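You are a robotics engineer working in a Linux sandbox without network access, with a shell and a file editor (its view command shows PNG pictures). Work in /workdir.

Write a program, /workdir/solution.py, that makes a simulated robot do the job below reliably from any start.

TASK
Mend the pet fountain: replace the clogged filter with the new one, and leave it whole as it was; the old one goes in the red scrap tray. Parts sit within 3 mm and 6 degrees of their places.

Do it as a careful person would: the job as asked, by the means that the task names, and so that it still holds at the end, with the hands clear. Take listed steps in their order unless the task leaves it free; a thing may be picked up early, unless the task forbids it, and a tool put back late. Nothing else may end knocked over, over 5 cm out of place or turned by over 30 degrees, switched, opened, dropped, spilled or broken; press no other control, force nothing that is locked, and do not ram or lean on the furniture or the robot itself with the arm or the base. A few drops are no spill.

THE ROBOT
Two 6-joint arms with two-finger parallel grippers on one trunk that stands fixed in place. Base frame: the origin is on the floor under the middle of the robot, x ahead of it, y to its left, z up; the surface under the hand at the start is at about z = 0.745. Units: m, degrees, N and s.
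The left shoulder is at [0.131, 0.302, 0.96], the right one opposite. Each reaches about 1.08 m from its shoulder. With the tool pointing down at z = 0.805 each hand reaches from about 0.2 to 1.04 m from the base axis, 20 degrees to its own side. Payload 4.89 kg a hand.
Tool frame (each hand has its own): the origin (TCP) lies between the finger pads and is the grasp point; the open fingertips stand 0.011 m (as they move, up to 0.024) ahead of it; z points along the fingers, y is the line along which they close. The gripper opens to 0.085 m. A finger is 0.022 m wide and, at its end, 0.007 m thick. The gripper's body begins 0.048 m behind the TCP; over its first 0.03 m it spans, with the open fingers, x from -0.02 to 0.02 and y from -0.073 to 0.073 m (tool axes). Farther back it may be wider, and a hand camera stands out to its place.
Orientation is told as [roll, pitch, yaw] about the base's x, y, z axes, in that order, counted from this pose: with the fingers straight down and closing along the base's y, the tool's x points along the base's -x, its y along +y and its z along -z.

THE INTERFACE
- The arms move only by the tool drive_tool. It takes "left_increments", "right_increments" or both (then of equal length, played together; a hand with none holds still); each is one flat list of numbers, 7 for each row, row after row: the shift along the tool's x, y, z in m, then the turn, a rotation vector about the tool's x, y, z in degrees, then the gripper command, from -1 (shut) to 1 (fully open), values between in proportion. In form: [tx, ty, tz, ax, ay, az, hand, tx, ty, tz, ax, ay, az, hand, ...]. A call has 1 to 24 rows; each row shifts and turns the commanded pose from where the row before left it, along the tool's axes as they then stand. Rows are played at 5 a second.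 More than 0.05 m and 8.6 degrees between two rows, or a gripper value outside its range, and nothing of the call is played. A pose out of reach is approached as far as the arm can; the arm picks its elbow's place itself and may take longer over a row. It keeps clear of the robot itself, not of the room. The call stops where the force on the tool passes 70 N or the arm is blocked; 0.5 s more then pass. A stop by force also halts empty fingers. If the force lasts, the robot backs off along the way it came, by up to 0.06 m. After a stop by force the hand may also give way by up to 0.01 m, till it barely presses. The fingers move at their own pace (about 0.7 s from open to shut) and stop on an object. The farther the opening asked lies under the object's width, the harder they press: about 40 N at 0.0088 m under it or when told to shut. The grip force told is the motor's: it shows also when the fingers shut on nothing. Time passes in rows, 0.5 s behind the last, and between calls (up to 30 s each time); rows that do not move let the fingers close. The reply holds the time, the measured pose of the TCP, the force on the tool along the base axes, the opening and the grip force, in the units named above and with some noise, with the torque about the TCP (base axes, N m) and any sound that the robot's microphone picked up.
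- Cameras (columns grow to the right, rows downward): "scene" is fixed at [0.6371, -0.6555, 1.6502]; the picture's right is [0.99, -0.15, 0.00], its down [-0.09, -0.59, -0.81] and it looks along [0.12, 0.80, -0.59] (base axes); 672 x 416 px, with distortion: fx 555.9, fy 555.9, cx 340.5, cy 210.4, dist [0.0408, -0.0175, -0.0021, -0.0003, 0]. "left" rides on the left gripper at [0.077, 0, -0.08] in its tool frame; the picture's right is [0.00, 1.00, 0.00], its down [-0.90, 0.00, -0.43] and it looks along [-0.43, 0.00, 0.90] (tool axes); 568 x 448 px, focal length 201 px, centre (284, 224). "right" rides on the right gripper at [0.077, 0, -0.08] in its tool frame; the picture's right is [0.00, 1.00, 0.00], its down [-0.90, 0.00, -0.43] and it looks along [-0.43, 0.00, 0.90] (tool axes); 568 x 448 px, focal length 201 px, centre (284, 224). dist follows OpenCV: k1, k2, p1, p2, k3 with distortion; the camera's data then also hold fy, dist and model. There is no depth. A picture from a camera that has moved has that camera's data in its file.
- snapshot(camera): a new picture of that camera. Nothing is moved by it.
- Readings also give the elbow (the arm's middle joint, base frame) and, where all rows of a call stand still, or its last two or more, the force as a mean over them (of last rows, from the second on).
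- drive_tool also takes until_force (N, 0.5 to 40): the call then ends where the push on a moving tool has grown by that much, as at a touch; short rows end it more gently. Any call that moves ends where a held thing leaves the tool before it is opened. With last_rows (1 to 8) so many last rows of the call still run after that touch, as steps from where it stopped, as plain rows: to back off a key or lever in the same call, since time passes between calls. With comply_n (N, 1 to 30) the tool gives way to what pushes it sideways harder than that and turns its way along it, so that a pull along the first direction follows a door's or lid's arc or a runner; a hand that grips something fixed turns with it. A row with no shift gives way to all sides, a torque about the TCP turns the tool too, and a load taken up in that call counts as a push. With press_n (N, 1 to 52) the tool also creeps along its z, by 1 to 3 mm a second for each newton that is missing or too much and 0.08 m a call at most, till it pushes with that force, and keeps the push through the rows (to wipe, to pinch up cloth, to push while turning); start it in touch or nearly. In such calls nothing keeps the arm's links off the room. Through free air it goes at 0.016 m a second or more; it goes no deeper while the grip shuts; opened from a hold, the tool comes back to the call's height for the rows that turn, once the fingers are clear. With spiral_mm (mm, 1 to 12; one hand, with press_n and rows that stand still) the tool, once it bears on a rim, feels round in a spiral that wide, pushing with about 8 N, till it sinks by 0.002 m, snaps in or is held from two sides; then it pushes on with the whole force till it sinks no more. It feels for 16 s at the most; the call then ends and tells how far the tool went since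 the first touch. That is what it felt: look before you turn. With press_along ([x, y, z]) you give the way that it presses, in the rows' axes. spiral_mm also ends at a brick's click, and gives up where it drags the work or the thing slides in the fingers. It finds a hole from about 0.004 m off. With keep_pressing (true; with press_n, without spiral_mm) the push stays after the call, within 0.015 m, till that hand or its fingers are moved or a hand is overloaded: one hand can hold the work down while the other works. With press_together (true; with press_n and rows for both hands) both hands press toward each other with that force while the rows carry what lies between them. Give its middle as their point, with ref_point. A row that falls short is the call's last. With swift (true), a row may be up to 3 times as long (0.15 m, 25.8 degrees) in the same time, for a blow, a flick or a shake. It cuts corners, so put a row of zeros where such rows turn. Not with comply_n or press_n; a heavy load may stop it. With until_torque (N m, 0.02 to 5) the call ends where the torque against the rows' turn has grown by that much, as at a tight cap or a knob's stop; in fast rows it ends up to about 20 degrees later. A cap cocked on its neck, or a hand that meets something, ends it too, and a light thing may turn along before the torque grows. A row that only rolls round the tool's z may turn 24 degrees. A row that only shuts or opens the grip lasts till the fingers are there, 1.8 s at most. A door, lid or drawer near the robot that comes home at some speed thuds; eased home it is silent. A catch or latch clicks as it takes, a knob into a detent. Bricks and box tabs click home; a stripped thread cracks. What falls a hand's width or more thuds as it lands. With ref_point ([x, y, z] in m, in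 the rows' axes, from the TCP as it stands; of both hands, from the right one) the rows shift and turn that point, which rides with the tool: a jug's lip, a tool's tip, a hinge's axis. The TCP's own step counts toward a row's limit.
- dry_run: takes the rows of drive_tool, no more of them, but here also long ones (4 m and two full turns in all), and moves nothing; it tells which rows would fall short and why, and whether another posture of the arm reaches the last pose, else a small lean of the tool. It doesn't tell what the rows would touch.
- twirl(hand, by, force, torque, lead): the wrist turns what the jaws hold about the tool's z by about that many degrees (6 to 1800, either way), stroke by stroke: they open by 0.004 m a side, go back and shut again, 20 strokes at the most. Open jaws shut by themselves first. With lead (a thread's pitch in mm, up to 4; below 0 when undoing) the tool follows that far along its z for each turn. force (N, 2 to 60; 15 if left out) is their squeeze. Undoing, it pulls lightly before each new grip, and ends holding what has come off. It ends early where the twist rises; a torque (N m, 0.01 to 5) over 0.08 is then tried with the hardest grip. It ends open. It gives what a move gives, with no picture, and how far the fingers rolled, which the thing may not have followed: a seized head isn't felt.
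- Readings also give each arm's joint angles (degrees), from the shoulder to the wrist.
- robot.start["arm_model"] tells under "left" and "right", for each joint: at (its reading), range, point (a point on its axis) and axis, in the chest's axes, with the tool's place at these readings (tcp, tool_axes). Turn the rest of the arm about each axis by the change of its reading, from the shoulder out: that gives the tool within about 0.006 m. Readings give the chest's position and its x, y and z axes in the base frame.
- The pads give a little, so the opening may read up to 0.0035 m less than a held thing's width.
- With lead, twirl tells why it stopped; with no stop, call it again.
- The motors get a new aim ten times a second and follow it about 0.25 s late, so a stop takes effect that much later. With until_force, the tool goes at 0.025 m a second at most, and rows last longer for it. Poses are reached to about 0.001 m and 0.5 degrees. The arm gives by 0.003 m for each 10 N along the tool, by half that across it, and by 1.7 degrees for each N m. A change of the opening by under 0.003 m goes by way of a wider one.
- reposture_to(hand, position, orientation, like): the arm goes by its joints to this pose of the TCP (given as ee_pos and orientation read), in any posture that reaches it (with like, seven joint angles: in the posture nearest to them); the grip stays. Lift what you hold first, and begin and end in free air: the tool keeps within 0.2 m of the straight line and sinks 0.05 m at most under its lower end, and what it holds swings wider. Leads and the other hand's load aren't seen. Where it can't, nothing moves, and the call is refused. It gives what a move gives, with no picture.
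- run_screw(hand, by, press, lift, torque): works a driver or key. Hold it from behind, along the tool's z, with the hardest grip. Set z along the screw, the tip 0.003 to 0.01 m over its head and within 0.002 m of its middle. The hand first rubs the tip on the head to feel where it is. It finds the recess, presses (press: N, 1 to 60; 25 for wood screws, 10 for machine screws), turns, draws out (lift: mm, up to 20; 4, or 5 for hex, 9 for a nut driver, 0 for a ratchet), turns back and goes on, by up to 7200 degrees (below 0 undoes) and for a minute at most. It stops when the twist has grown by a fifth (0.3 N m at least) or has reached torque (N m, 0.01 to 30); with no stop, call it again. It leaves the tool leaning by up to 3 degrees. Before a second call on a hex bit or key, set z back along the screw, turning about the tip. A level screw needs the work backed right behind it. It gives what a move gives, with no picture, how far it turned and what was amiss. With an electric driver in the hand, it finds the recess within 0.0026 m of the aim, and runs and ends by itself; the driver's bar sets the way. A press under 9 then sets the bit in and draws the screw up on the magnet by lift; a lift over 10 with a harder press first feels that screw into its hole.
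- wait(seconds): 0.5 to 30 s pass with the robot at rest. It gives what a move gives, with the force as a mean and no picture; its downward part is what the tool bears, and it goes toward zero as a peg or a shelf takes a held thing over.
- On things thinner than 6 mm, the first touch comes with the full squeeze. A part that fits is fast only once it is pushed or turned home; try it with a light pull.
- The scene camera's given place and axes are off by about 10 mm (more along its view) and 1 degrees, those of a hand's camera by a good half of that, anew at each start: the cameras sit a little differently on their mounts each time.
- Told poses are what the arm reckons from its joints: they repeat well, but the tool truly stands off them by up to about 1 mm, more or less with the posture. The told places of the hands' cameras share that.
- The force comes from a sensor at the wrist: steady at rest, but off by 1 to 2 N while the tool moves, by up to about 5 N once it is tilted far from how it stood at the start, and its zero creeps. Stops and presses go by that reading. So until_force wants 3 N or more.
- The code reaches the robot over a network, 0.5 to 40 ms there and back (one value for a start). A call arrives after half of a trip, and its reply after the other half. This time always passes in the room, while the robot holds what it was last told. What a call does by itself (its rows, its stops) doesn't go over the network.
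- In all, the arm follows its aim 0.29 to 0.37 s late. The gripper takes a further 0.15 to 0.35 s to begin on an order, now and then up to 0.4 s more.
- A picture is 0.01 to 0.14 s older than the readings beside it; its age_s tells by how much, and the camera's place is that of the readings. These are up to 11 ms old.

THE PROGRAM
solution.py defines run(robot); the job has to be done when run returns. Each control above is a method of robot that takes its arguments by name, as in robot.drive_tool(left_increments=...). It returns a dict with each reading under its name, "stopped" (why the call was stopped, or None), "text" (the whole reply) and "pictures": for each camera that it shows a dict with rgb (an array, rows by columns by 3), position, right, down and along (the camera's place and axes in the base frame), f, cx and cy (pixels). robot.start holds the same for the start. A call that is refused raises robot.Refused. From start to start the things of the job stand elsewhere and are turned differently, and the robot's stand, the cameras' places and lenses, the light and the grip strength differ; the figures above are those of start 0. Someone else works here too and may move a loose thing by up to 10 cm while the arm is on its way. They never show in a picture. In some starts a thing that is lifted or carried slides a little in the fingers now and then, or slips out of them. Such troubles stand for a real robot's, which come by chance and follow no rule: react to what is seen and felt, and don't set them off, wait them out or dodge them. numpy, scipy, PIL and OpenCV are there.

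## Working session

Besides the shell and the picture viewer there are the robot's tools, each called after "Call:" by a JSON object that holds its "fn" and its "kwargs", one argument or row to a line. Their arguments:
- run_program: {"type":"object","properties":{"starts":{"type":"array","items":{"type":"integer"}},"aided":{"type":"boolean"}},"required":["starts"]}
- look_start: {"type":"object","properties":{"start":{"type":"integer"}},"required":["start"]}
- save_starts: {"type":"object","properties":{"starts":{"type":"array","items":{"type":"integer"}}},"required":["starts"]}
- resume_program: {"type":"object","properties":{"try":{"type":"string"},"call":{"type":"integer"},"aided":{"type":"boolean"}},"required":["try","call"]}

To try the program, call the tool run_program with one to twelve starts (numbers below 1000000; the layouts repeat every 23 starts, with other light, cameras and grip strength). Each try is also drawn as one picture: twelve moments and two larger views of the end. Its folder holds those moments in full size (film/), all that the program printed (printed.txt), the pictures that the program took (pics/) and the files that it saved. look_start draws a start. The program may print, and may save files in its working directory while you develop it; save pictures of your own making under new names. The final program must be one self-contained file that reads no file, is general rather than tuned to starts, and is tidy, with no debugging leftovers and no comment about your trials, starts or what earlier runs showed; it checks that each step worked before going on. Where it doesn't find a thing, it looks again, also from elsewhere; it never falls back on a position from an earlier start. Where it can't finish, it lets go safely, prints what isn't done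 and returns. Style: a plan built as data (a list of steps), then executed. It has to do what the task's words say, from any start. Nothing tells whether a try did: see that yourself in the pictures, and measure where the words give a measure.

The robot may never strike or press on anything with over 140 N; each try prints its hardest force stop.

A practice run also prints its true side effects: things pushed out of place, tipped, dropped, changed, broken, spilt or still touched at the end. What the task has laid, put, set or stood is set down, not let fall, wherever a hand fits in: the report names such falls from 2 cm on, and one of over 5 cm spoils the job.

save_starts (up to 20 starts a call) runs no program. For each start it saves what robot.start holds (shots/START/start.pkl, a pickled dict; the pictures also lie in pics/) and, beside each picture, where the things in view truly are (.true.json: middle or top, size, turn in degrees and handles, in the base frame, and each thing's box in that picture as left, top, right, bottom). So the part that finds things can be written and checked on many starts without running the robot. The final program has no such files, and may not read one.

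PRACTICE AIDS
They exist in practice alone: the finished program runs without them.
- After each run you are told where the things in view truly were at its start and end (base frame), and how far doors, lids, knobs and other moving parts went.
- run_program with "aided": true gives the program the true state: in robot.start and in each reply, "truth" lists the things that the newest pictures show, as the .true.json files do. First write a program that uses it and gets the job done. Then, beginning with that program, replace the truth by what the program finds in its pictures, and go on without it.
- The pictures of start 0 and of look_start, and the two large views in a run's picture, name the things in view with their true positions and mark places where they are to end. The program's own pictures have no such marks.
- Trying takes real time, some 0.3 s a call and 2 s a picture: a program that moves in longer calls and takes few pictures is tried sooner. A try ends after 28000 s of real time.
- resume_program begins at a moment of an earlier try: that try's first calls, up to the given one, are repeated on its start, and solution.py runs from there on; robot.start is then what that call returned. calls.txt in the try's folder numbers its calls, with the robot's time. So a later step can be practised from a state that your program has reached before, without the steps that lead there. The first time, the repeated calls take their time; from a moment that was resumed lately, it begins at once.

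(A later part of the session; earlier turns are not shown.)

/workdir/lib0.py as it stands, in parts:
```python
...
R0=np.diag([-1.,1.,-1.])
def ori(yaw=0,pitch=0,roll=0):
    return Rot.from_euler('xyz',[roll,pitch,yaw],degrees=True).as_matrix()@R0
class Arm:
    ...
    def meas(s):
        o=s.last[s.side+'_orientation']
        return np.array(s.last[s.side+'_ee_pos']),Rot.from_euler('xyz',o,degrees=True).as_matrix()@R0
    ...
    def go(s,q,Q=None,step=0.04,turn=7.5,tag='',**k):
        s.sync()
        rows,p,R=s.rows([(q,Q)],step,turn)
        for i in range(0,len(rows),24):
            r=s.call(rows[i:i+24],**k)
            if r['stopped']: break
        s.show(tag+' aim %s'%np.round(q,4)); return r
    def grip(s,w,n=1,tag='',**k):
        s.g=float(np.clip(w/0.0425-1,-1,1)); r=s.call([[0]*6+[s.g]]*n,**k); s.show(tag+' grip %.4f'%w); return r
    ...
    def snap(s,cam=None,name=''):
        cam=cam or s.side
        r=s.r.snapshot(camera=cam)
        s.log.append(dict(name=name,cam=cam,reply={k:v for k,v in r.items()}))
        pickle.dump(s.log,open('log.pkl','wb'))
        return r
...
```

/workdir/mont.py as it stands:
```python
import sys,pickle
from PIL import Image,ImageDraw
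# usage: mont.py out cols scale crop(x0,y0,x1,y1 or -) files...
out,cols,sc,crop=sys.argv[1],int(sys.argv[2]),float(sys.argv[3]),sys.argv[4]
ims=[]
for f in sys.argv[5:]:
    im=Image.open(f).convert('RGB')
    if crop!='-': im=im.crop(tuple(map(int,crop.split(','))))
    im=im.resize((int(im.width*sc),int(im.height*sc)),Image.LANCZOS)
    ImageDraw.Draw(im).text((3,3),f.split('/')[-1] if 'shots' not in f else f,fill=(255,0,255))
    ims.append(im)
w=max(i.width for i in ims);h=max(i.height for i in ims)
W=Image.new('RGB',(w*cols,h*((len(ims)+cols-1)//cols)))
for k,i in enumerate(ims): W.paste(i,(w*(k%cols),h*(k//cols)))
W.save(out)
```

Call:
{"fn": "resume_program", "kwargs": {
  "try": "004_start3",
  "call": 45,
  "aided": true
}}

```text
start 3: the program ran to its end; ended at 121 s after 36 calls; force stops 0; side effects: pet plate is still touched; picture: runs/006_start3/film.png
truly, at the start (base frame, m): new filter middle [0.667, 0.024, 0.764], turned -165.0 degrees; drinking disc middle [0.884, 0.234, 0.815], turned 45.0 degrees; blue fountain dome middle [0.884, 0.234, 0.837], turned 45.0 degrees; yellow spout middle [0.884, 0.234, 0.86], turned 45.0 degrees; pet scrap top [1.085, 0.414, 0.759], turned 45.0 degrees
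truly, at the end (base frame, m): filter cage middle [0.82, 0.029, 0.802], turned 45.0 degrees; new filter middle [0.667, 0.024, 0.764], turned -165.0 degrees; drinking disc middle [0.82, 0.029, 0.83], turned 45.0 degrees; blue fountain dome middle [0.7, 0.149, 0.766], turned 45.0 degrees; yellow spout middle [0.643, 0.092, 0.763], turned 45.0 degrees; pet scrap top [1.085, 0.414, 0.759], turned 45.0 degrees; grey pet board middle [0.909, 0.209, 0.75], turned 45.0 degrees; pet fountain bowl middle [0.884, 0.234, 0.807], turned 45.0 degrees
054, 0.054, 0.034] 44.0 0 [0.839, 0.873]
      * drinking disc [0.884, 0.233, 0.884] [0.156, 0.156, 0.022] 44.0 0 [0.873, 0.895]
  87.8  aim [0.884  0.234  0.9344] -> [0.8838, 0.2336, 0.9351] [0.2, -0.1, 0.0] F [-0.6, 0.2, -1.4] T [-0.01, -0.08, 0.01] w 0.0307 38.6 stop None []
   mean [-0.67, 0.22, -1.28] []
      * filter cage [0.883, 0.234, 0.887] [0.054, 0.054, 0.034] 45.0 0 [0.87, 0.904]
      * drinking disc [0.883, 0.233, 0.915] [0.156, 0.156, 0.022] 45.0 0 [0.903, 0.926]
      * filter cage [0.883, 0.234, 0.887] [0.054, 0.054, 0.034] 45.0 0 [0.87, 0.904]
      * drinking disc [0.883, 0.233, 0.915] [0.156, 0.156, 0.022] 45.0 0 [0.903, 0.926]
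      * clogged filter [0.884, 0.234, 0.791] [0.046, 0.046, 0.018] 45.0 0 [0.782, 0.8]
   mean [-0.58, 0.18, -1.09] []
      * filter cage [0.883, 0.234, 0.887] [0.054, 0.054, 0.034] 45.0 0 [0.87, 0.904]
      * drinking disc [0.883, 0.233, 0.915] [0.156, 0.156, 0.022] 45.0 0 [0.903, 0.926]
      * clogged filter [0.884, 0.234, 0.791] [0.046, 0.046, 0.018] 45.0 0 [0.782, 0.8]
 112.7  aim [0.8204 0.0289 0.9344] -> [0.8208, 0.0286, 0.9341] [-0.1, -0.1, 0.0] F [-0.2, 1.1, -1.0] T [-0.16, 0.01, 0.01] w 0.0307 39.0 stop None []
   mean [-0.02, 1.16, -1.33] []
      * filter cage [0.82, 0.029, 0.886] [0.054, 0.054, 0.034] 45.0 0 [0.869, 0.903]
      * drinking disc [0.82, 0.029, 0.914] [0.156, 0.156, 0.022] 45.0 0 [0.903, 0.925]
 117.1  aim [0.8204 0.0289 0.83  ] -> [0.8208, 0.029, 0.8298] [-0.1, -0.1, 0.0] F [0.5, -0.3, -0.5] T [0.06, 0.08, 0.03] w 0.0307 38.2 stop None []
      * filter cage [0.82, 0.028, 0.782] [0.054, 0.054, 0.034] 45.0 0 [0.765, 0.799]
      * drinking disc [0.82, 0.029, 0.81] [0.156, 0.156, 0.022] 45.0 0 [0.799, 0.821]
 118.8  aim [0.8204 0.0289 0.78  ] -> [0.8205, 0.0289, 0.8197] [-0.1, 0.0, 0.0] F [1.0, -0.1, 1.4] T [0.03, 0.12, 0.01] w 0.0307 38.6 stop stopped in row 6 (left hand): the force on the tool changed by as much as was asked; the commanded pose now lies on the row's line, as far along as the tool got []
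      * filter cage [0.82, 0.029, 0.772] [0.054, 0.054, 0.034] 45.0 0 [0.755, 0.789]
      * drinking disc [0.82, 0.029, 0.8] [0.156, 0.156, 0.022] 45.0 0 [0.789, 0.811]
 121.0  aim [0.8204 0.0289 0.85  ] -> [0.8205, 0.029, 0.8497] [0.2, -0.1, 0.0] F [-0.2, -0.1, -1.7] T [0.04, 0.0, 0.01] w 0.0307 38.5 stop None []
      * filter cage [0.82, 0.029, 0.802] [0.054, 0.054, 0.034] 45.0 0 [0.785, 0.819]
      * drinking disc [0.82, 0.029, 0.83] [0.156, 0.156, 0.022] 45.0 0 [0.818, 0.841]
```

```bash
cd /workdir; cut -c1-180 runs/006_start3/printed.txt; P=runs/006_start3/pics; F=($(ls $P/*right.png)); G=($(ls $P/*scene.png)); python3 mont.py my/m.png 4 1.5 150,120,470,380 ${F[@]: -4} ${G[@]: -5:4}
```

```text
  56.1  aim [ 0.68 -0.1   0.92] -> [0.68, -0.1006, 0.9203] [0.0, -44.9, 55.0] F [1.8, 0.2, 1.5] T [-0.17, 0.23, 0.2] w 0.0853 0.1 stop None []
  57.5  aim [0.884 0.234 0.93 ] -> [0.8838, 0.2341, 0.9285] [-0.1, 0.1, -0.4] F [-0.1, 0.1, -0.4] T [-0.01, 0.01, 0.0] w 0.0515 0.2 stop None []
  59.2  aim [0.884  0.234  0.8344] -> [0.8846, 0.2341, 0.8348] [-0.1, 0.1, 0.1] F [-0.4, 0.7, -0.2] T [-0.09, -0.05, 0.02] w 0.0515 0.1 stop None []
   mean [-0.58, 0.48, -0.61] []
  63.9  grip 0.0220 -> [0.8846, 0.2342, 0.8349] [-0.1, 0.1, 0.1] F [-0.6, 0.4, -0.7] T [-0.05, -0.07, 0.01] w 0.0307 38.3 stop None []
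   mean [-0.44, 0.26, -0.55] []
  67.3  aim [0.884  0.234  0.8384] -> [0.8835, 0.2343, 0.8386] [0.4, -0.1, 0.1] F [1.4, 0.0, -1.5] T [0.03, 0.01, 0.01] w 0.0307 39.0 stop None []
   mean [1.44, -0.06, -1.08] []
      * drinking disc [0.883, 0.234, 0.819] [0.156, 0.156, 0.022] 45.0 0 [0.807, 0.83]
  71.1  aim [0.884  0.234  0.8494] -> [0.8844, 0.234, 0.8492] [-0.1, 0.1, 0.1] F [0.3, 0.5, -1.3] T [-0.07, 0.04, 0.01] w 0.0307 38.4 stop None []
   mean [0.03, 0.45, -1.28] []
      * filter cage [0.884, 0.233, 0.802] [0.054, 0.054, 0.034] 45.0 0 [0.785, 0.819]
      * drinking disc [0.884, 0.233, 0.83] [0.156, 0.156, 0.022] 45.0 0 [0.818, 0.841]
  74.9  aim [0.884  0.234  0.8644] -> [0.8837, 0.2338, 0.8639] [-0.1, 0.0, 0.1] F [0.6, -0.1, -1.5] T [0.03, 0.04, 0.0] w 0.0307 38.8 stop None []
   mean [0.85, 0.06, -1.61] []
      * filter cage [0.883, 0.233, 0.816] [0.054, 0.054, 0.034] 45.0 0 [0.799, 0.833]
      * drinking disc [0.883, 0.233, 0.844] [0.156, 0.156, 0.022] 45.0 0 [0.833, 0.855]
  78.9  aim [0.884  0.234  0.8794] -> [0.8835, 0.2338, 0.88] [-0.1, 0.1, 0.1] F [-0.1, 0.6, -1.5] T [-0.07, -0.01, -0.01] w 0.0307 39.2 stop None []
   mean [-0.09, 0.61, -1.43] []
      * filter cage [0.883, 0.233, 0.832] [0.054, 0.054, 0.034] 45.0 0 [0.815, 0.849]
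      * drinking disc [0.883, 0.233, 0.86] [0.156, 0.156, 0.022] 45.0 0 [0.849, 0.871]
  83.2  aim [0.884  0.234  0.9044] -> [0.8848, 0.2338, 0.9039] [-0.1, 0.0, -0.3] F [0.0, -0.2, -2.1] T [0.02, 0.01, 0.01] w 0.0307 38.6 stop None []
   mean [-0.05, -0.14, -1.99] []
      * filter cage [0.884, 0.233, 0.856] [0.054, 0.054, 0.034] 44.0 0 [0.839, 0.873]
      * drinking disc [0.884, 0.233, 0.884] [0.156, 0.156, 0.022] 44.0 0 [0.873, 0.895]
  87.8  aim [0.884  0.234  0.9344] -> [0.8838, 0.2336, 0.9351] [0.2, -0.1, 0.0] F [-0.6, 0.2, -1.4] T [-0.01, -0.08, 0.01] w 0.0307 38.6 stop None []
   mean [-0.67, 0.22, -1.28] []
      * filter cage [0.883, 0.234, 0.887] [0.054, 0.054, 0.034] 45.0 0 [0.87, 0.904]
      * drinking disc [0.883, 0.233, 0.915] [0.156, 0.156, 0.022] 45.0 0 [0.903, 0.926]
      * filter cage [0.883, 0.234, 0.887] [0.054, 0.054, 0.034] 45.0 0 [0.87, 0.904]
      * drinking disc [0.883, 0.233, 0.915] [0.156, 0.156, 0.022] 45.0 0 [0.903, 0.926]
      * clogged filter [0.884, 0.234, 0.791] [0.046, 0.046, 0.018] 45.0 0 [0.782, 0.8]
   mean [-0.58, 0.18, -1.09] []
      * filter cage [0.883, 0.234, 0.887] [0.054, 0.054, 0.034] 45.0 0 [0.87, 0.904]
      * drinking disc [0.883, 0.233, 0.915] [0.156, 0.156, 0.022] 45.0 0 [0.903, 0.926]
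      * clogged filter [0.884, 0.234, 0.791] [0.046, 0.046, 0.018] 45.0 0 [0.782, 0.8]
 112.7  aim [0.8204 0.0289 0.9344] -> [0.8208, 0.0286, 0.9341] [-0.1, -0.1, 0.0] F [-0.2, 1.1, -1.0] T [-0.16, 0.01, 0.01] w 0.0307 39.0 stop None []
   mean [-0.02, 1.16, -1.33] []
      * filter cage [0.82, 0.029, 0.886] [0.054, 0.054, 0.034] 45.0 0 [0.869, 0.903]
      * drinking disc [0.82, 0.029, 0.914] [0.156, 0.156, 0.022] 45.0 0 [0.903, 0.925]
 117.1  aim [0.8204 0.0289 0.83  ] -> [0.8208, 0.029, 0.8298] [-0.1, -0.1, 0.0] F [0.5, -0.3, -0.5] T [0.06, 0.08, 0.03] w 0.0307 38.2 stop None []
      * filter cage [0.82, 0.028, 0.782] [0.054, 0.054, 0.034] 45.0 0 [0.765, 0.799]
      * drinking disc [0.82, 0.029, 0.81] [0.156, 0.156, 0.022] 45.0 0 [0.799, 0.821]
 118.8  aim [0.8204 0.0289 0.78  ] -> [0.8205, 0.0289, 0.8197] [-0.1, 0.0, 0.0] F [1.0, -0.1, 1.4] T [0.03, 0.12, 0.01] w 0.0307 38.6 stop stopped in row 6 (left hand): the force o
      * filter cage [0.82, 0.029, 0.772] [0.054, 0.054, 0.034] 45.0 0 [0.755, 0.789]
      * drinking disc [0.82, 0.029, 0.8] [0.156, 0.156, 0.022] 45.0 0 [0.789, 0.811]
 121.0  aim [0.8204 0.0289 0.85  ] -> [0.8205, 0.029, 0.8497] [0.2, -0.1, 0.0] F [-0.2, -0.1, -1.7] T [0.04, 0.0, 0.01] w 0.0307 38.5 stop None []
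      * filter cage [0.82, 0.029, 0.802] [0.054, 0.054, 0.034] 45.0 0 [0.785, 0.819]
      * drinking disc [0.82, 0.029, 0.83] [0.156, 0.156, 0.022] 45.0 0 [0.818, 0.841]
```

View /workdir/my/m.png

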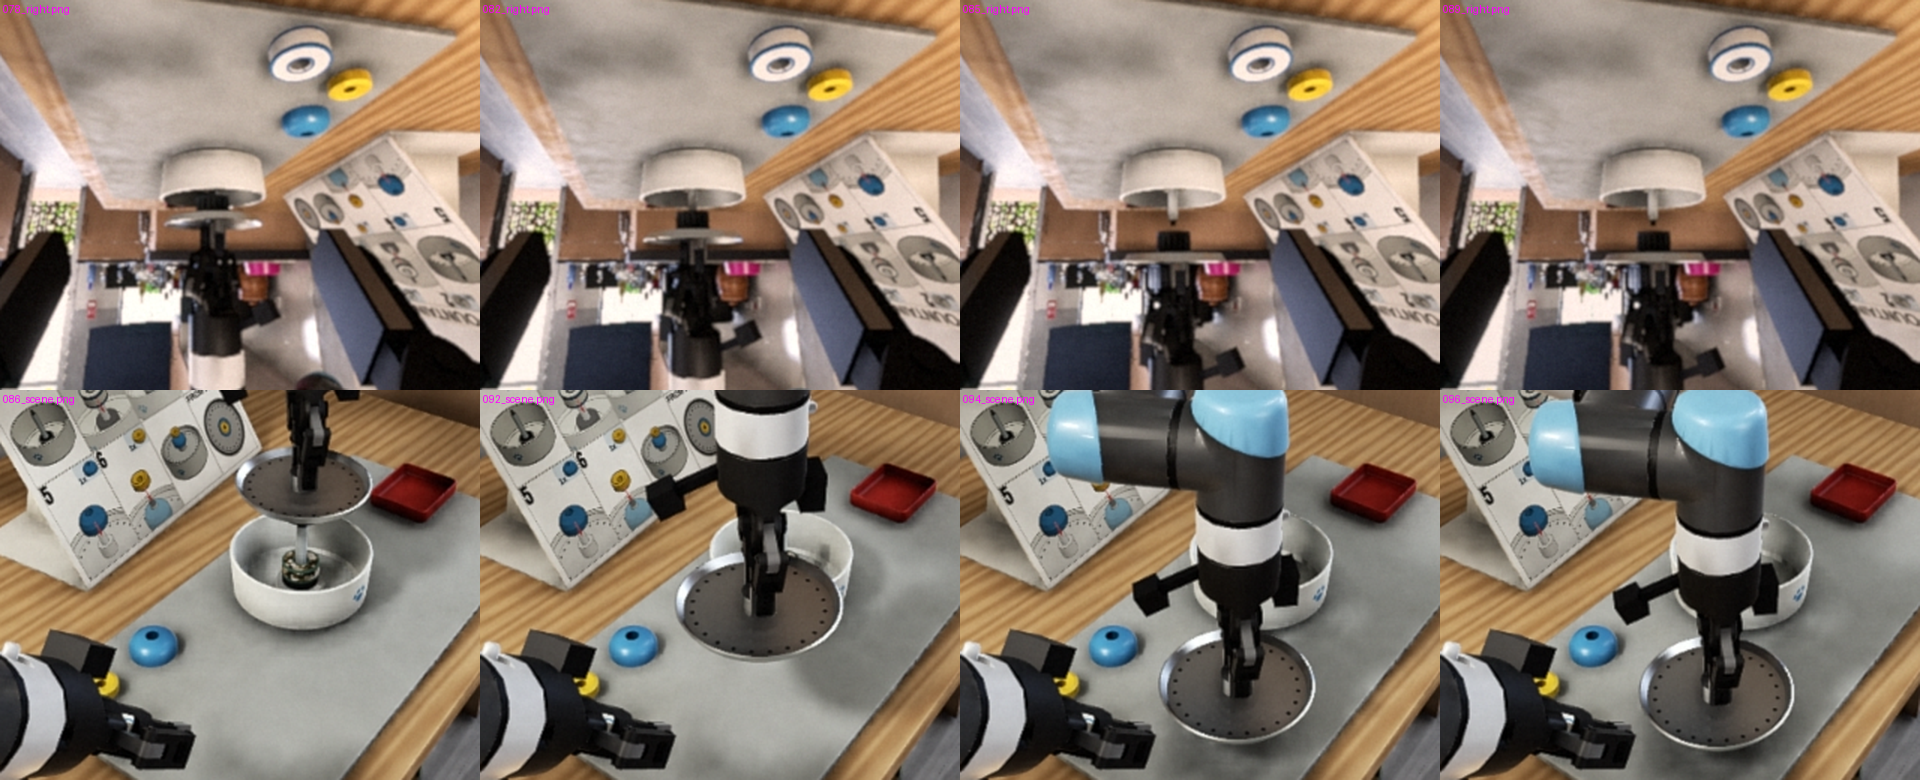

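```bash
cd /workdir; cat > kin.py <<'E'
import numpy as np,pickle,json,cv2
from scipy.spatial.transform import Rotation as Rot
from scipy.optimize import least_squares,minimize
from lib0 import ori,R0
def load(i): return pickle.load(open(f'shots/{i}/start.pkl','rb'))
def ray(p,uv):
    uv=np.array(uv,float).reshape(-1,1,2)
    K=np.array([[p['f'],0,p['cx']],[0,p.get('fy',p['f']),p['cy']],[0,0,1]])
    n=cv2.undistortPoints(uv,K,np.array(p.get('dist',np.zeros(5)),float)).reshape(-1,2)
    return n[:,:1]*p['right']+n[:,1:]*p['down']+p['along']
def onz(p,uv,z):
    d=ray(p,uv); return p['position']+d*((z-p['position'][2])/d[:,2:])
class K:
    def __init__(s,st,side='left'):
        m=st['arm_model'][side]; k=[0,1,3,4,5,6]
        s.at=np.array(m['at'])[k]; s.pt=np.array(m['point'])[k]+[0,0,0.96]; s.ax=np.array(m['axis'])[k]; s.rng=np.array(m['range'])[k]
        s.ax/=np.linalg.norm(s.ax,axis=1)[:,None]
        s.tcp=np.array(m['tcp'])+[0,0,0.96]; s.R=np.array(m['tool_axes']).T
    def fk(s,q):
        R=np.eye(3);t=np.zeros(3);P=[]
        for j in range(6):
            P.append(R@s.pt[j]+t)
            r=Rot.from_rotvec(s.ax[j]*np.radians(q[j]-s.at[j])).as_matrix()
            t=t+R@(s.pt[j]-r@s.pt[j]); R=R@r
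        return R@s.tcp+t,R@s.R,np.array(P)
if __name__=='__main__':
    s=load(3); p=s['pictures']['scene']
    c=np.array([0.684,0.5]); a=np.radians(51); U=np.array([np.cos(a),np.sin(a)]); V=np.array([-U[1],U[0]])
    for uv,z in (((122.5,103.7),1.008),((267.5,39.5),1.008),((209,252.5),0.745),((324.5,158.7),0.745),((134.5,223),0.747)):
        q=onz(p,uv,z)[0]; print(q.round(3),((q[:2]-c)@U).round(3),((q[:2]-c)@V).round(3))
    k=K(s); print(k.fk([3.6,54.4,43.7,98.1,89.9,3.4]))
E
python3 kin.py
```

```text
[0.483 0.442 1.008] -0.172 0.119
[0.769 0.784 1.008] 0.274 0.112
[0.606 0.313 0.745] -0.194 -0.057
[0.883 0.65  0.745] 0.242 -0.06
[0.452 0.438 0.747] -0.194 0.141
(array([0.8836207 , 0.23346397, 0.91010504]), array([[-9.99998450e-01,  3.48284009e-03, -1.40304560e-04],
       [ 3.48318505e-03,  9.99996428e-01, -1.68844430e-03],
       [ 1.34703290e-04, -1.69200833e-03, -9.99999175e-01]]), array([[0.06      , 0.42      , 0.96      ],
       [0.05134635, 0.28225264, 0.96      ],
       [0.40450084, 0.39125894, 1.20743343],
       [0.79180915, 0.36689081, 1.15220002],
       [0.78382591, 0.2401997 , 1.15220001],
       [0.88368451, 0.23371765, 1.05210494]]))
```

```bash
cd /workdir; cat > clear.py <<'E'
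from kin import *
L={0:(0.591,0.775,55),3:(0.684,0.5,51),9:(0.703,0.497,29),10:(0.69,0.455,45),17:(0.68,0.468,57),18:(0.692,0.452,49),19:(0.671,0.566,34),20:(0.684,0.434,41),22:(0.662,0.454,53)}
def leafdist(P,l):
    a=np.radians(l[2]); U=np.array([np.cos(a),np.sin(a),0]); V=np.array([-U[1],U[0],0])
    o=np.array([l[0],l[1],0.745])-0.094*V; W=V*np.sin(np.radians(35))+np.array([0,0,np.cos(np.radians(35))])
    d=P-o; q=o+np.clip(d@U,-.21,.21)[:,None]*U+np.clip(d@W,0,.322)[:,None]*W
    return np.linalg.norm(P-q,axis=1)
def body(k,q):
    t,R,P=k.fk(q); S=np.linspace(0,1,25)[:,None]
    n=P[4]-P[3]; n[2]=0
    n=np.array([np.sin(np.radians(q[0])),np.cos(np.radians(q[0])),0])
    sh=P[0]+0.138*n; el=P[2]; el2=el+0.131*n
    segs=[(sh,el2,0.05),(el2,el,0.058),(el,P[3],0.04),(P[3]+0.04*n,P[3]-0.165*n,0.042),(P[4],P[5]+0.1*(-R[:,2]),0.042),(t-0.28*R[:,2],t-0.07*R[:,2],0.045),(t+R@[0.077,0,-0.085],t+R@[0.077,0,-0.085],0.025)]
    return t,R,[(a+S*(b-a),r) for a,b,r in segs]
def clearance(k,q,l):
    t,R,B=body(k,q); return [leafdist(P,l).min()-r for P,r in B]
if __name__=='__main__':
  for i,l in L.items():
    s=load(i); k=K(s)
    tr=[t for t in json.load(open(f'shots/{i}/pics/000_scene.true.json'))['things'] if t['name']=='pet scrap'][0]['top']
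    for off,ahead,dz in ((0.0,0.012,0),(0.025,0.02,0.0),(0.025,0.02,0.015)):
        goal=np.array([tr[0]-off,tr[1]-off*0.25,0.768+dz])
        best=None
        for w2 in (70,90,110):
            def con(x):
                t,R,_=k.fk(x[:6]); return np.r_[t+ahead*R[:,2]-goal,R[2,1]]
            r=minimize(lambda x:-x[6],[-7,75,30,70,w2,0,0],method='SLSQP',bounds=[tuple(b) for b in k.rng]+[(-1,1)],constraints=[{'type':'eq','fun':con},{'type':'ineq','fun':lambda x:np.array(clearance(k,x[:6],l))-x[6]}])
            if r.success and (best is None or r.x[6]>best[6]): best=r.x
        if best is None: print(i,'none'); continue
        t,R,_=k.fk(best[:6])
        print(i,off,dz,'clear %.3f'%best[6],best[:6].round(0),'tilt %.0f'%np.degrees(np.arccos(-R[2,2])),'az %.0f'%np.degrees(np.arctan2(R[1,2],R[0,2])),np.round(clearance(k,best[:6],l),3))
E
python3 clear.py
```

```text
0 0.0 0 clear 0.105 [-22.  61.  62. 148.  90.   0.] tilt 25 az 22 [0.107 0.105 0.116 0.105 0.219 0.234 0.208]
0 0.025 0.0 clear 0.124 [-21.  58.  63. 140.  92.   7.] tilt 19 az 28 [0.124 0.124 0.129 0.124 0.237 0.228 0.212]
0 0.025 0.015 clear 0.131 [-22.  57.  62. 135.  89.  -3.] tilt 17 az 19 [0.131 0.131 0.132 0.131 0.245 0.233 0.21 ]
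3 0.0 0 clear -0.035 [ -3.  91.   2. 123. 108.  28.] tilt 34 az 36 [ 0.074 -0.006 -0.035  0.11   0.202  0.23   0.223]
3 0.025 0.0 clear -0.036 [ -9.  87.   2. 106.  83. -22.] tilt 18 az -14 [ 0.103  0.002 -0.036  0.094  0.196  0.211  0.164]
3 0.025 0.015 clear -0.035 [ -4.  86.   4. 110. 101.  29.] tilt 23 az 35 [ 0.07  -0.024 -0.035  0.136  0.23   0.23   0.223]
9 0.0 0 clear -0.038 [-10.  89.   2. 115.  79. -23.] tilt 26 az -15 [ 0.088 -0.027 -0.038 -0.004  0.125  0.134  0.089]
9 0.025 0.0 clear -0.042 [ -9.  87.   2. 106.  83. -22.] tilt 18 az -14 [ 0.076 -0.042 -0.039  0.026  0.155  0.135  0.102]
9 0.025 0.015 clear -0.046 [ -9.  86.   2. 105.  83. -22.] tilt 18 az -14 [ 0.075 -0.046 -0.038  0.034  0.162  0.143  0.11 ]
10 0.0 0 clear -0.036 [ -3.  91.   4. 125. 108.  28.] tilt 35 az 36 [ 0.096  0.004 -0.036  0.07   0.171  0.181  0.179]
10 0.025 0.0 clear -0.036 [ -4.  88.   2. 109. 101.  28.] tilt 22 az 34 [ 0.1   -0.001 -0.036  0.087  0.19   0.177  0.177]
10 0.025 0.015 clear -0.036 [ -4.  86.   4. 110. 101.  29.] tilt 23 az 35 [ 0.097 -0.008 -0.036  0.095  0.199  0.184  0.185]
17 0.0 0 clear -0.035 [ -3.  91.   3. 124. 108.  28.] tilt 34 az 36 [ 0.093  0.019 -0.035  0.108  0.188  0.229  0.214]
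17 0.025 0.0 clear -0.036 [ -4.  88.   2. 109. 101.  28.] tilt 22 az 34 [ 0.093  0.011 -0.036  0.127  0.209  0.221  0.208]
17 0.025 0.015 clear -0.035 [ -4.  85.   5. 110. 101.  29.] tilt 23 az 35 [ 0.09   0.005 -0.035  0.135  0.217  0.228  0.215]
18 0.0 0 clear -0.035 [ -3.  91.   2. 123. 108.  28.] tilt 34 az 36 [ 0.106  0.019 -0.035  0.076  0.171  0.19   0.184]
18 0.025 0.0 clear -0.035 [ -7.  87.   2. 107.  90.   1.] tilt 18 az 8 [ 0.125  0.022 -0.035  0.075  0.176  0.178  0.15 ]
18 0.025 0.015 clear -0.035 [ -4.  86.   3. 109. 101.  29.] tilt 22 az 35 [ 0.105  0.006 -0.035  0.102  0.199  0.192  0.188]
19 0.0 0 clear -0.052 [-15.  87.   2. 105.  83. -23.] tilt 17 az -9 [ 0.065 -0.052 -0.038  0.026  0.156  0.138  0.099]
19 0.025 0.0 clear 0.029 [-14.  71.  36. 126.  88.  -5.] tilt 19 az 9 [0.089 0.029 0.035 0.029 0.158 0.129 0.113]
19 0.025 0.015 clear 0.038 [-14.  70.  36. 127.  89.  -2.] tilt 20 az 12 [0.094 0.038 0.043 0.038 0.167 0.138 0.125]
20 0.0 0 clear -0.036 [ -3.  91.   2. 123. 108.  28.] tilt 34 az 36 [ 0.104  0.007 -0.036  0.051  0.159  0.159  0.158]
20 0.025 0.0 clear -0.036 [ -9.  87.   3. 106.  83. -21.] tilt 18 az -14 [ 0.138  0.022 -0.036  0.03   0.144  0.145  0.103]
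20 0.025 0.015 clear -0.036 [ -4.  87.   2. 108. 101.  28.] tilt 22 az 34 [ 0.105 -0.004 -0.036  0.076  0.185  0.164  0.166]
22 0.0 0 clear -0.035 [ -3.  91.   3. 124. 108.  28.] tilt 35 az 36 [ 0.084  0.004 -0.035  0.105  0.192  0.225  0.215]
22 0.025 0.0 clear -0.035 [ -4.  88.   2. 109. 101.  28.] tilt 22 az 34 [ 0.085 -0.002 -0.035  0.123  0.213  0.218  0.209]
22 0.025 0.015 clear -0.035 [ -7.  84.   6. 108.  91.   3.] tilt 18 az 10 [ 0.1    0.002 -0.035  0.114  0.209  0.218  0.187]
```

```bash
cd /workdir; cat > clear2.py <<'E'
from kin import *
from clear import L
O=np.array([0.06,0.42,0.96]); Z=np.array([0,0,1.])
def links(t,zt,flip=1):
    w3=t-0.242*zt; h=w3-O; ph=np.arctan2(h[1],h[0])+np.arcsin(0.134/np.hypot(h[0],h[1]))
    e=np.array([np.cos(ph),np.sin(ph),0]); n=np.array([-e[1],e[0],0])
    d=np.cross(zt,n); d*=flip/np.linalg.norm(d)
    w2=w3-0.1*d; w1=w2+0.127*n; r=(w1-O)@e; z=w1[2]-O[2]; D=np.hypot(r,z)
    if D>0.8165: return None
    a=np.arctan2(z,r)+np.arccos((0.425**2+D*D-0.392**2)/(2*0.425*D))
    el=O+0.425*(np.cos(a)*e+np.sin(a)*Z)-0.007*n
    return [(O+0.138*n,el+0.145*n,0.05),(el+0.145*n,el,0.058),(el,w1,0.04),(w1+0.04*n,w1-0.165*n,0.042),(w2,w3+0.04*d,0.042),(t-0.28*zt,t-0.07*zt,0.045)]
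def leafdist(P,l):
    a=np.radians(l[2]); U=np.array([np.cos(a),np.sin(a),0]); V=np.array([-U[1],U[0],0])
    o=np.array([l[0],l[1],0.745])-0.094*V; W=V*np.sin(np.radians(35))+np.array([0,0,np.cos(np.radians(35))])
    d=P-o; q=o+np.clip(d@U,-.21,.21)[:,None]*U+np.clip(d@W,0,.322)[:,None]*W
    return np.linalg.norm(P-q,axis=1)
S=np.linspace(0,1,60)[:,None]
def clr(B,l): return [leafdist(a+S*(b-a),l).min()-r for a,b,r in B]
if __name__=='__main__':
  for i,l in L.items():
    tr=[t for t in json.load(open(f'shots/{i}/pics/000_scene.true.json'))['things'] if t['name']=='pet scrap'][0]['top']
    for off,ahead,dz in ((0.0,0.012,0),(0.025,0.02,0.0),(0.025,0.02,0.015)):
        goal=np.array([tr[0]-off,tr[1]-off*0.25,0.768+dz]); res=[]
        for flip in (1,-1):
          for tilt in range(0,80,3):
            for az in range(-90,130,10):
                zt=np.array([np.sin(np.radians(tilt))*np.cos(np.radians(az)),np.sin(np.radians(tilt))*np.sin(np.radians(az)),-np.cos(np.radians(tilt))])
                B=links(goal-ahead*zt,zt,flip)
                if B is None: continue
                c=clr(B,l); res.append((min(c),flip,tilt,az,np.round(c,3)))
        res.sort(key=lambda r:-r[0])
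        for f in (1,-1):
            r=[r for r in res if r[1]==f]
            if r: r=r[0]; print(i,off,dz,'%.3f'%r[0],*r[1:4],end=' | ')
        print()
E
python3 clear2.py
```

```text
0 0.0 0 0.104 1 24 20 | 0 0.0 0 0.103 -1 66 20 | 
0 0.025 0.0 0.122 1 18 30 | 0 0.025 0.0 0.121 -1 57 20 | 
0 0.025 0.015 0.130 1 18 30 | 0 0.025 0.015 0.129 -1 57 20 | 
3 0.0 0 -0.020 1 78 0 | 3 0.0 0 -0.032 -1 78 10 | 
3 0.025 0.0 -0.000 1 33 20 | 3 0.025 0.0 -0.001 -1 72 10 | 
3 0.025 0.015 0.008 1 33 20 | 3 0.025 0.015 0.008 -1 72 10 | 
9 0.0 0 -0.019 1 39 10 | 9 0.0 0 -0.027 -1 75 0 | 
9 0.025 0.0 0.016 1 36 20 | 9 0.025 0.0 0.014 -1 72 10 | 
9 0.025 0.015 0.025 1 36 20 | 9 0.025 0.015 0.022 -1 72 10 | 
10 0.0 0 -0.020 1 78 10 | 10 0.0 0 -0.039 -1 78 20 | 
10 0.025 0.0 -0.013 1 30 20 | 10 0.025 0.0 -0.013 -1 72 10 | 
10 0.025 0.015 -0.004 1 30 20 | 10 0.025 0.015 -0.004 -1 72 10 | 
17 0.0 0 -0.020 1 78 0 | 17 0.0 0 -0.038 -1 69 0 | 
17 0.025 0.0 -0.011 1 30 10 | 17 0.025 0.0 -0.011 -1 72 10 | 
17 0.025 0.015 -0.002 1 30 10 | 17 0.025 0.015 -0.002 -1 72 10 | 
18 0.0 0 -0.020 1 48 -50 | 18 0.0 0 -0.039 -1 69 0 | 
18 0.025 0.0 -0.016 1 30 20 | 18 0.025 0.0 -0.017 -1 72 10 | 
18 0.025 0.015 -0.007 1 30 20 | 18 0.025 0.015 -0.008 -1 72 10 | 
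19 0.0 0 0.010 1 33 20 | 19 0.0 0 0.012 -1 78 20 | 
19 0.025 0.0 0.039 1 27 30 | 19 0.025 0.0 0.036 -1 69 20 | 
19 0.025 0.015 0.047 1 27 30 | 19 0.025 0.015 0.045 -1 69 20 | 
20 0.0 0 -0.017 1 48 -50 | 20 0.0 0 -0.039 -1 78 20 | 
20 0.025 0.0 0.004 1 75 -50 | 20 0.025 0.0 -0.017 -1 72 10 | 
20 0.025 0.015 0.007 1 78 -50 | 20 0.025 0.015 -0.008 -1 69 10 | 
22 0.0 0 -0.007 1 57 -50 | 22 0.0 0 -0.037 -1 78 10 | 
22 0.025 0.0 -0.002 1 60 -60 | 22 0.025 0.0 -0.007 -1 72 10 | 
22 0.025 0.015 0.002 1 30 10 | 22 0.025 0.015 0.002 -1 72 10 | 
```

```bash
cd /workdir; tail -5 runs/006_start3/calls.txt; cat > exp.py <<'E'
def run(robot):
    a=Arm(robot); b=Arm(robot,'right')
    c=np.array([0.884,0.234])
    u=np.array([1,1])/2**.5; v=np.array([-1,1])/2**.5
    def see(r,names=('filter cage','clogged filter','drinking disc','new filter')):
        for t in r.get('truth',[]):
            if t['name'] in names: print('      *',t['name'],t.get('centre'),t['size'],t['yaw'],t.get('tilt'),t.get('foot_top_z'))
    a.grip(0.05)
    a.go([a.p[0],a.p[1],0.90],ori(0),step=0.02); a.snap()
    b.go([0.45,-0.35,1.12],ori(0))
    a.g=0.066/0.0425-1
    a.go([*c,0.90],ori(0)); see(a.snap())
    a.go([*c,0.87],ori(0)); a.snap()
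    a.go([*c,0.83],ori(0)); a.snap()
    a.go([*c,0.806],ori(0),step=0.003,until_force=3); a.snap()
    a.grip(0.04); a.snap()
    z=a.meas()[0][2]
    for k in range(2): a.go([*c,z+0.003*(k+1)],ori(0),step=0.002)
    a.go([*c,0.895],ori(0),step=0.01); see(a.snap())
    spot=c+0.13*u+0.07*v
    spot=c-0.11*u+0.1*v
    a.go([*spot,0.895],ori(0))
    a.go([*spot,0.79],ori(0),step=0.02)
    a.go([*spot,0.77],ori(0),step=0.003,until_force=3)
    a.grip(0.066)
    a.go([*spot,0.86],ori(0),step=0.02); see(a.snap())
    a.go([*c,0.92],ori(0)); a.snap()
    a.go([*c,0.87],ori(0)); a.snap()
    a.go([*c,0.95],ori(0))
    a.go([0.98,0.3,0.95],ori(10,-33)); see(a.snap('scene'),['pet fountain leaflet'])
    a.go([1.04,0.40,0.88],ori(10,-33),step=0.02); a.snap(); see(a.snap('scene'),['pet fountain leaflet'])
    for x,z in ((1.04,0.83),(1.05,0.80),(1.065,0.79),(1.075,0.785)):
        r=a.go([x,0.41,z],ori(10,-33),step=0.005); print(r['left_elbow'],r['left_joint angles']); see(a.snap('scene'),['pet fountain leaflet'])
        if r['stopped']: break
E
cat lib0.py exp.py > solution.py
```

```text
77 117.1 s snapshot
78 118.8 s drive_tool
79 118.8 s snapshot
80 121.0 s drive_tool
81 121.0 s snapshot
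```

Call:
{"fn": "resume_program", "kwargs": {
  "try": "006_start3",
  "call": 78,
  "aided": true
}}

```text
start 3: the program ran to its end; ended at 160 s after 40 calls; force stops 0; side effects: pet leaflet is still touched; picture: runs/007_start3/film.png
truly, at the start (base frame, m): new filter middle [0.667, 0.024, 0.764], turned -165.0 degrees; drinking disc middle [0.884, 0.234, 0.815], turned 45.0 degrees; blue fountain dome middle [0.884, 0.234, 0.837], turned 45.0 degrees; yellow spout middle [0.884, 0.234, 0.86], turned 45.0 degrees; pet scrap top [1.085, 0.414, 0.759], turned 45.0 degrees
truly, at the end (base frame, m): new filter middle [0.667, 0.024, 0.764], turned -165.0 degrees; drinking disc middle [0.82, 0.029, 0.8], turned 45.0 degrees; blue fountain dome middle [0.7, 0.149, 0.766], turned 45.0 degrees; yellow spout middle [0.643, 0.092, 0.763], turned 45.0 degrees; clogged filter middle [0.736, 0.226, 0.764], turned 45.0 degrees; pet scrap top [1.085, 0.414, 0.759], turned 45.0 degrees; red scrap tray middle [1.085, 0.414, 0.766], turned 45.0 degrees; pet fountain bowl middle [0.884, 0.234, 0.807], turned 45.0 degrees; grey pet board middle [0.909, 0.209, 0.75], turned 45.0 degrees; pet fountain leaflet middle [0.681, 0.502, 0.88], turned 51.0 degrees
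 lies on the row's line, as far along as the tool got []
 143.3  grip 0.0660 -> [0.7361, 0.2267, 0.7846] [-0.3, 0.2, 0.0] F [-0.2, 0.4, -0.1] T [-0.08, 0.0, 0.02] w 0.0665 0.1 stop None []
 144.8  aim [0.7355 0.2269 0.86  ] -> [0.7345, 0.2258, 0.8596] [0.2, 0.0, 0.0] F [-0.1, -0.2, -0.5] T [0.03, 0.0, 0.0] w 0.0665 0.1 stop None []
      * new filter [0.667, 0.024, 0.764] [0.046, 0.046, 0.018] -165.0 0 [0.755, 0.773]
      * drinking disc [0.82, 0.029, 0.8] [0.156, 0.156, 0.022] 45.0 0 [0.789, 0.811]
      * clogged filter [0.736, 0.226, 0.764] [0.046, 0.046, 0.018] 45.0 0 [0.755, 0.773]
 146.4  aim [0.884 0.234 0.92 ] -> [0.8839, 0.2349, 0.9201] [0.2, 0.1, 0.0] F [0.2, 0.1, -0.7] T [-0.01, 0.04, 0.0] w 0.0665 0.0 stop None []
 147.5  aim [0.884 0.234 0.87 ] -> [0.8845, 0.234, 0.8711] [-0.4, -0.4, 0.0] F [0.5, 0.2, 0.0] T [-0.02, 0.08, 0.01] w 0.0665 0.0 stop None []
 148.6  aim [0.884 0.234 0.95 ] -> [0.8844, 0.2338, 0.9488] [0.2, 0.0, 0.0] F [0.3, 0.5, -0.1] T [-0.06, 0.05, -0.01] w 0.0665 0.1 stop None []
 150.3  aim [0.98 0.3  0.95] -> [0.9794, 0.3006, 0.9511] [-0.1, -32.7, 10.5] F [1.0, -1.4, 1.2] T [0.16, 0.12, 0.09] w 0.0665 0.1 stop None []
      * pet fountain leaflet [0.684, 0.5, 0.878] [0.42, 0.193, 0.265] 51.0 0 [0.745, 1.01]
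 152.4  aim [1.04 0.4  0.88] -> [1.0401, 0.4, 0.8803] [0.4, -33.1, 9.7] F [0.8, -1.0, 0.7] T [0.11, 0.11, 0.07] w 0.0665 0.0 stop None []
      * pet fountain leaflet [0.684, 0.5, 0.878] [0.42, 0.193, 0.265] 51.0 0 [0.745, 1.01]
 155.3  aim [1.04 0.41 0.83] -> [1.04, 0.4102, 0.8299] [-0.2, -32.9, 10.1] F [0.6, -0.3, 1.4] T [0.02, 0.14, 0.01] w 0.0665 0.0 stop None []
[0.4499, 0.4599, 1.124] [-6.9, 67.3, 0.0, 44.4, 144.6, 91.5, 2.6]
      * pet fountain leaflet [0.684, 0.5, 0.878] [0.42, 0.193, 0.265] 51.0 0 [0.745, 1.01]
 157.4  aim [1.05 0.41 0.8 ] -> [1.0516, 0.4085, 0.8084] [-0.2, -33.4, 10.0] F [0.0, -0.6, 1.6] T [0.07, 0.07, 0.03] w 0.0665 0.1 stop None []
[0.46, 0.46, 1.097] [-6.7, 71.2, 0.0, 40.2, 144.7, 91.6, 2.7]
      * pet fountain leaflet [0.684, 0.5, 0.878] [0.42, 0.193, 0.265] 51.0 0 [0.745, 1.01]
 159.8  aim [1.065 0.41  0.79 ] -> [1.0675, 0.404, 0.8266] [0.0, -34.8, 9.7] F [0.1, -1.0, 0.3] T [0.12, 0.0, 0.05] w 0.0665 0.0 stop stopped in row 5 (left hand): the arm was blocked (forearm on something outside); the commanded pose is now the measured one []
[0.464, 0.458, 1.085] [-6.3, 72.9, 0.0, 34.6, 142.1, 91.9, 2.9]
      * pet fountain leaflet [0.681, 0.502, 0.88] [0.42, 0.193, 0.265] 51.0 1 [0.745, 1.014]
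```

```bash
cd /workdir; cut -c1-230 runs/007_start3/printed.txt; P=runs/007_start3/pics; F=($(ls $P/*left.png)); G=($(ls $P/*scene.png)); python3 mont.py my/m.png 4 1.4 114,70,454,370 ${F[@]: -12}; python3 mont.py my/m2.png 3 1 - ${G[@]: -6}
```

```text
 120.1  grip 0.0500 -> [0.8208, 0.029, 0.82] [-0.1, 0.0, 0.0] F [0.4, 0.5, 1.0] T [-0.06, 0.05, 0.01] w 0.0505 0.2 stop None []
 121.8  aim [0.8208 0.029  0.9   ] -> [0.8204, 0.0287, 0.8999] [0.4, -0.2, 0.0] F [0.1, 0.3, -0.5] T [-0.04, 0.02, -0.02] w 0.0505 0.2 stop None []
 124.5  aim [ 0.45 -0.35  1.12] -> [0.4499, -0.3498, 1.119] [0.2, -0.3, 0.2] F [0.1, -0.2, -0.8] T [0.04, 0.03, 0.0] w 0.0853 0.0 stop None []
 126.3  aim [0.884 0.234 0.9  ] -> [0.8831, 0.234, 0.899] [-0.2, 0.0, 0.0] F [0.3, -0.4, -0.3] T [0.06, 0.05, 0.01] w 0.0665 0.1 stop None []
      * new filter [0.667, 0.024, 0.764] [0.046, 0.046, 0.018] -165.0 0 [0.755, 0.773]
      * drinking disc [0.82, 0.029, 0.8] [0.156, 0.156, 0.022] 45.0 0 [0.789, 0.811]
      * clogged filter [0.884, 0.234, 0.791] [0.046, 0.046, 0.018] 45.0 0 [0.782, 0.8]
 127.2  aim [0.884 0.234 0.87 ] -> [0.8838, 0.2338, 0.8703] [-0.1, 0.0, 0.0] F [-0.1, 0.7, -0.4] T [-0.09, 0.0, 0.03] w 0.0665 0.1 stop None []
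 128.3  aim [0.884 0.234 0.83 ] -> [0.8843, 0.2349, 0.8307] [-0.1, -0.1, 0.0] F [0.2, -0.2, 0.4] T [0.05, 0.02, 0.02] w 0.0665 0.0 stop None []
 130.8  aim [0.884 0.234 0.806] -> [0.884, 0.2339, 0.8115] [0.3, 0.2, 0.0] F [-0.1, 0.1, 0.8] T [-0.03, 0.0, 0.01] w 0.0665 0.1 stop stopped in row 9 (left hand): the force on the tool changed by as much as was asked; the commande
 132.7  grip 0.0400 -> [0.884, 0.2339, 0.8115] [0.3, 0.2, 0.0] F [-0.2, 0.0, 0.3] T [-0.02, -0.01, 0.0] w 0.044 19.4 stop None []
 133.8  aim [0.884  0.234  0.8145] -> [0.884, 0.2337, 0.8145] [0.3, 0.2, 0.0] F [0.1, 0.4, -0.2] T [-0.05, 0.04, 0.01] w 0.044 18.6 stop None []
 134.9  aim [0.884  0.234  0.8175] -> [0.8843, 0.2346, 0.8169] [-0.3, -0.2, 0.0] F [-0.4, 0.1, -0.3] T [-0.02, -0.03, 0.01] w 0.044 19.0 stop None []
 137.2  aim [0.884 0.234 0.895] -> [0.884, 0.2343, 0.8958] [-0.3, -0.2, 0.0] F [-0.2, -0.1, -0.7] T [0.03, 0.02, 0.0] w 0.044 19.1 stop None []
      * new filter [0.667, 0.024, 0.764] [0.046, 0.046, 0.018] -165.0 0 [0.755, 0.773]
      * drinking disc [0.82, 0.029, 0.8] [0.156, 0.156, 0.022] 45.0 0 [0.789, 0.811]
      * clogged filter [0.884, 0.234, 0.875] [0.046, 0.046, 0.018] 45.0 1 [0.866, 0.885]
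 138.7  aim [0.7355 0.2269 0.895 ] -> [0.7352, 0.2269, 0.8953] [0.2, 0.1, 0.0] F [0.4, 0.0, -0.1] T [0.01, 0.11, 0.01] w 0.044 19.3 stop None []
 140.5  aim [0.7355 0.2269 0.79  ] -> [0.7359, 0.2267, 0.7905] [0.2, 0.1, 0.0] F [-0.1, 0.2, 0.1] T [-0.02, 0.0, 0.01] w 0.044 18.6 stop None []
 142.0  aim [0.7355 0.2269 0.77  ] -> [0.7361, 0.2265, 0.7845] [0.2, 0.1, 0.0] F [-0.1, 0.1, 0.6] T [-0.05, 0.01, 0.03] w 0.044 19.2 stop stopped in row 5 (left hand): the force on the tool changed by as much as was asked; the com
 143.3  grip 0.0660 -> [0.7361, 0.2267, 0.7846] [-0.3, 0.2, 0.0] F [-0.2, 0.4, -0.1] T [-0.08, 0.0, 0.02] w 0.0665 0.1 stop None []
 144.8  aim [0.7355 0.2269 0.86  ] -> [0.7345, 0.2258, 0.8596] [0.2, 0.0, 0.0] F [-0.1, -0.2, -0.5] T [0.03, 0.0, 0.0] w 0.0665 0.1 stop None []
      * new filter [0.667, 0.024, 0.764] [0.046, 0.046, 0.018] -165.0 0 [0.755, 0.773]
      * drinking disc [0.82, 0.029, 0.8] [0.156, 0.156, 0.022] 45.0 0 [0.789, 0.811]
      * clogged filter [0.736, 0.226, 0.764] [0.046, 0.046, 0.018] 45.0 0 [0.755, 0.773]
 146.4  aim [0.884 0.234 0.92 ] -> [0.8839, 0.2349, 0.9201] [0.2, 0.1, 0.0] F [0.2, 0.1, -0.7] T [-0.01, 0.04, 0.0] w 0.0665 0.0 stop None []
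 147.5  aim [0.884 0.234 0.87 ] -> [0.8845, 0.234, 0.8711] [-0.4, -0.4, 0.0] F [0.5, 0.2, 0.0] T [-0.02, 0.08, 0.01] w 0.0665 0.0 stop None []
 148.6  aim [0.884 0.234 0.95 ] -> [0.8844, 0.2338, 0.9488] [0.2, 0.0, 0.0] F [0.3, 0.5, -0.1] T [-0.06, 0.05, -0.01] w 0.0665 0.1 stop None []
 150.3  aim [0.98 0.3  0.95] -> [0.9794, 0.3006, 0.9511] [-0.1, -32.7, 10.5] F [1.0, -1.4, 1.2] T [0.16, 0.12, 0.09] w 0.0665 0.1 stop None []
      * pet fountain leaflet [0.684, 0.5, 0.878] [0.42, 0.193, 0.265] 51.0 0 [0.745, 1.01]
 152.4  aim [1.04 0.4  0.88] -> [1.0401, 0.4, 0.8803] [0.4, -33.1, 9.7] F [0.8, -1.0, 0.7] T [0.11, 0.11, 0.07] w 0.0665 0.0 stop None []
      * pet fountain leaflet [0.684, 0.5, 0.878] [0.42, 0.193, 0.265] 51.0 0 [0.745, 1.01]
 155.3  aim [1.04 0.41 0.83] -> [1.04, 0.4102, 0.8299] [-0.2, -32.9, 10.1] F [0.6, -0.3, 1.4] T [0.02, 0.14, 0.01] w 0.0665 0.0 stop None []
[0.4499, 0.4599, 1.124] [-6.9, 67.3, 0.0, 44.4, 144.6, 91.5, 2.6]
      * pet fountain leaflet [0.684, 0.5, 0.878] [0.42, 0.193, 0.265] 51.0 0 [0.745, 1.01]
 157.4  aim [1.05 0.41 0.8 ] -> [1.0516, 0.4085, 0.8084] [-0.2, -33.4, 10.0] F [0.0, -0.6, 1.6] T [0.07, 0.07, 0.03] w 0.0665 0.1 stop None []
[0.46, 0.46, 1.097] [-6.7, 71.2, 0.0, 40.2, 144.7, 91.6, 2.7]
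      * pet fountain leaflet [0.684, 0.5, 0.878] [0.42, 0.193, 0.265] 51.0 0 [0.745, 1.01]
 159.8  aim [1.065 0.41  0.79 ] -> [1.0675, 0.404, 0.8266] [0.0, -34.8, 9.7] F [0.1, -1.0, 0.3] T [0.12, 0.0, 0.05] w 0.0665 0.0 stop stopped in row 5 (left hand): the arm was blocked (forearm on something outside); the commanded 
[0.464, 0.458, 1.085] [-6.3, 72.9, 0.0, 34.6, 142.1, 91.9, 2.9]
      * pet fountain leaflet [0.681, 0.502, 0.88] [0.42, 0.193, 0.265] 51.0 1 [0.745, 1.014]Traceback (most recent call last):
  File "/workdir/mont.py", line 12, in <module>
    w=max(i.width for i in ims);h=max(i.height for i in ims)
ValueError: max() iterable argument is empty
Traceback (most recent call last):
  File "/workdir/mont.py", line 12, in <module>
    w=max(i.width for i in ims);h=max(i.height for i in ims)
ValueError: max() iterable argument is empty
```

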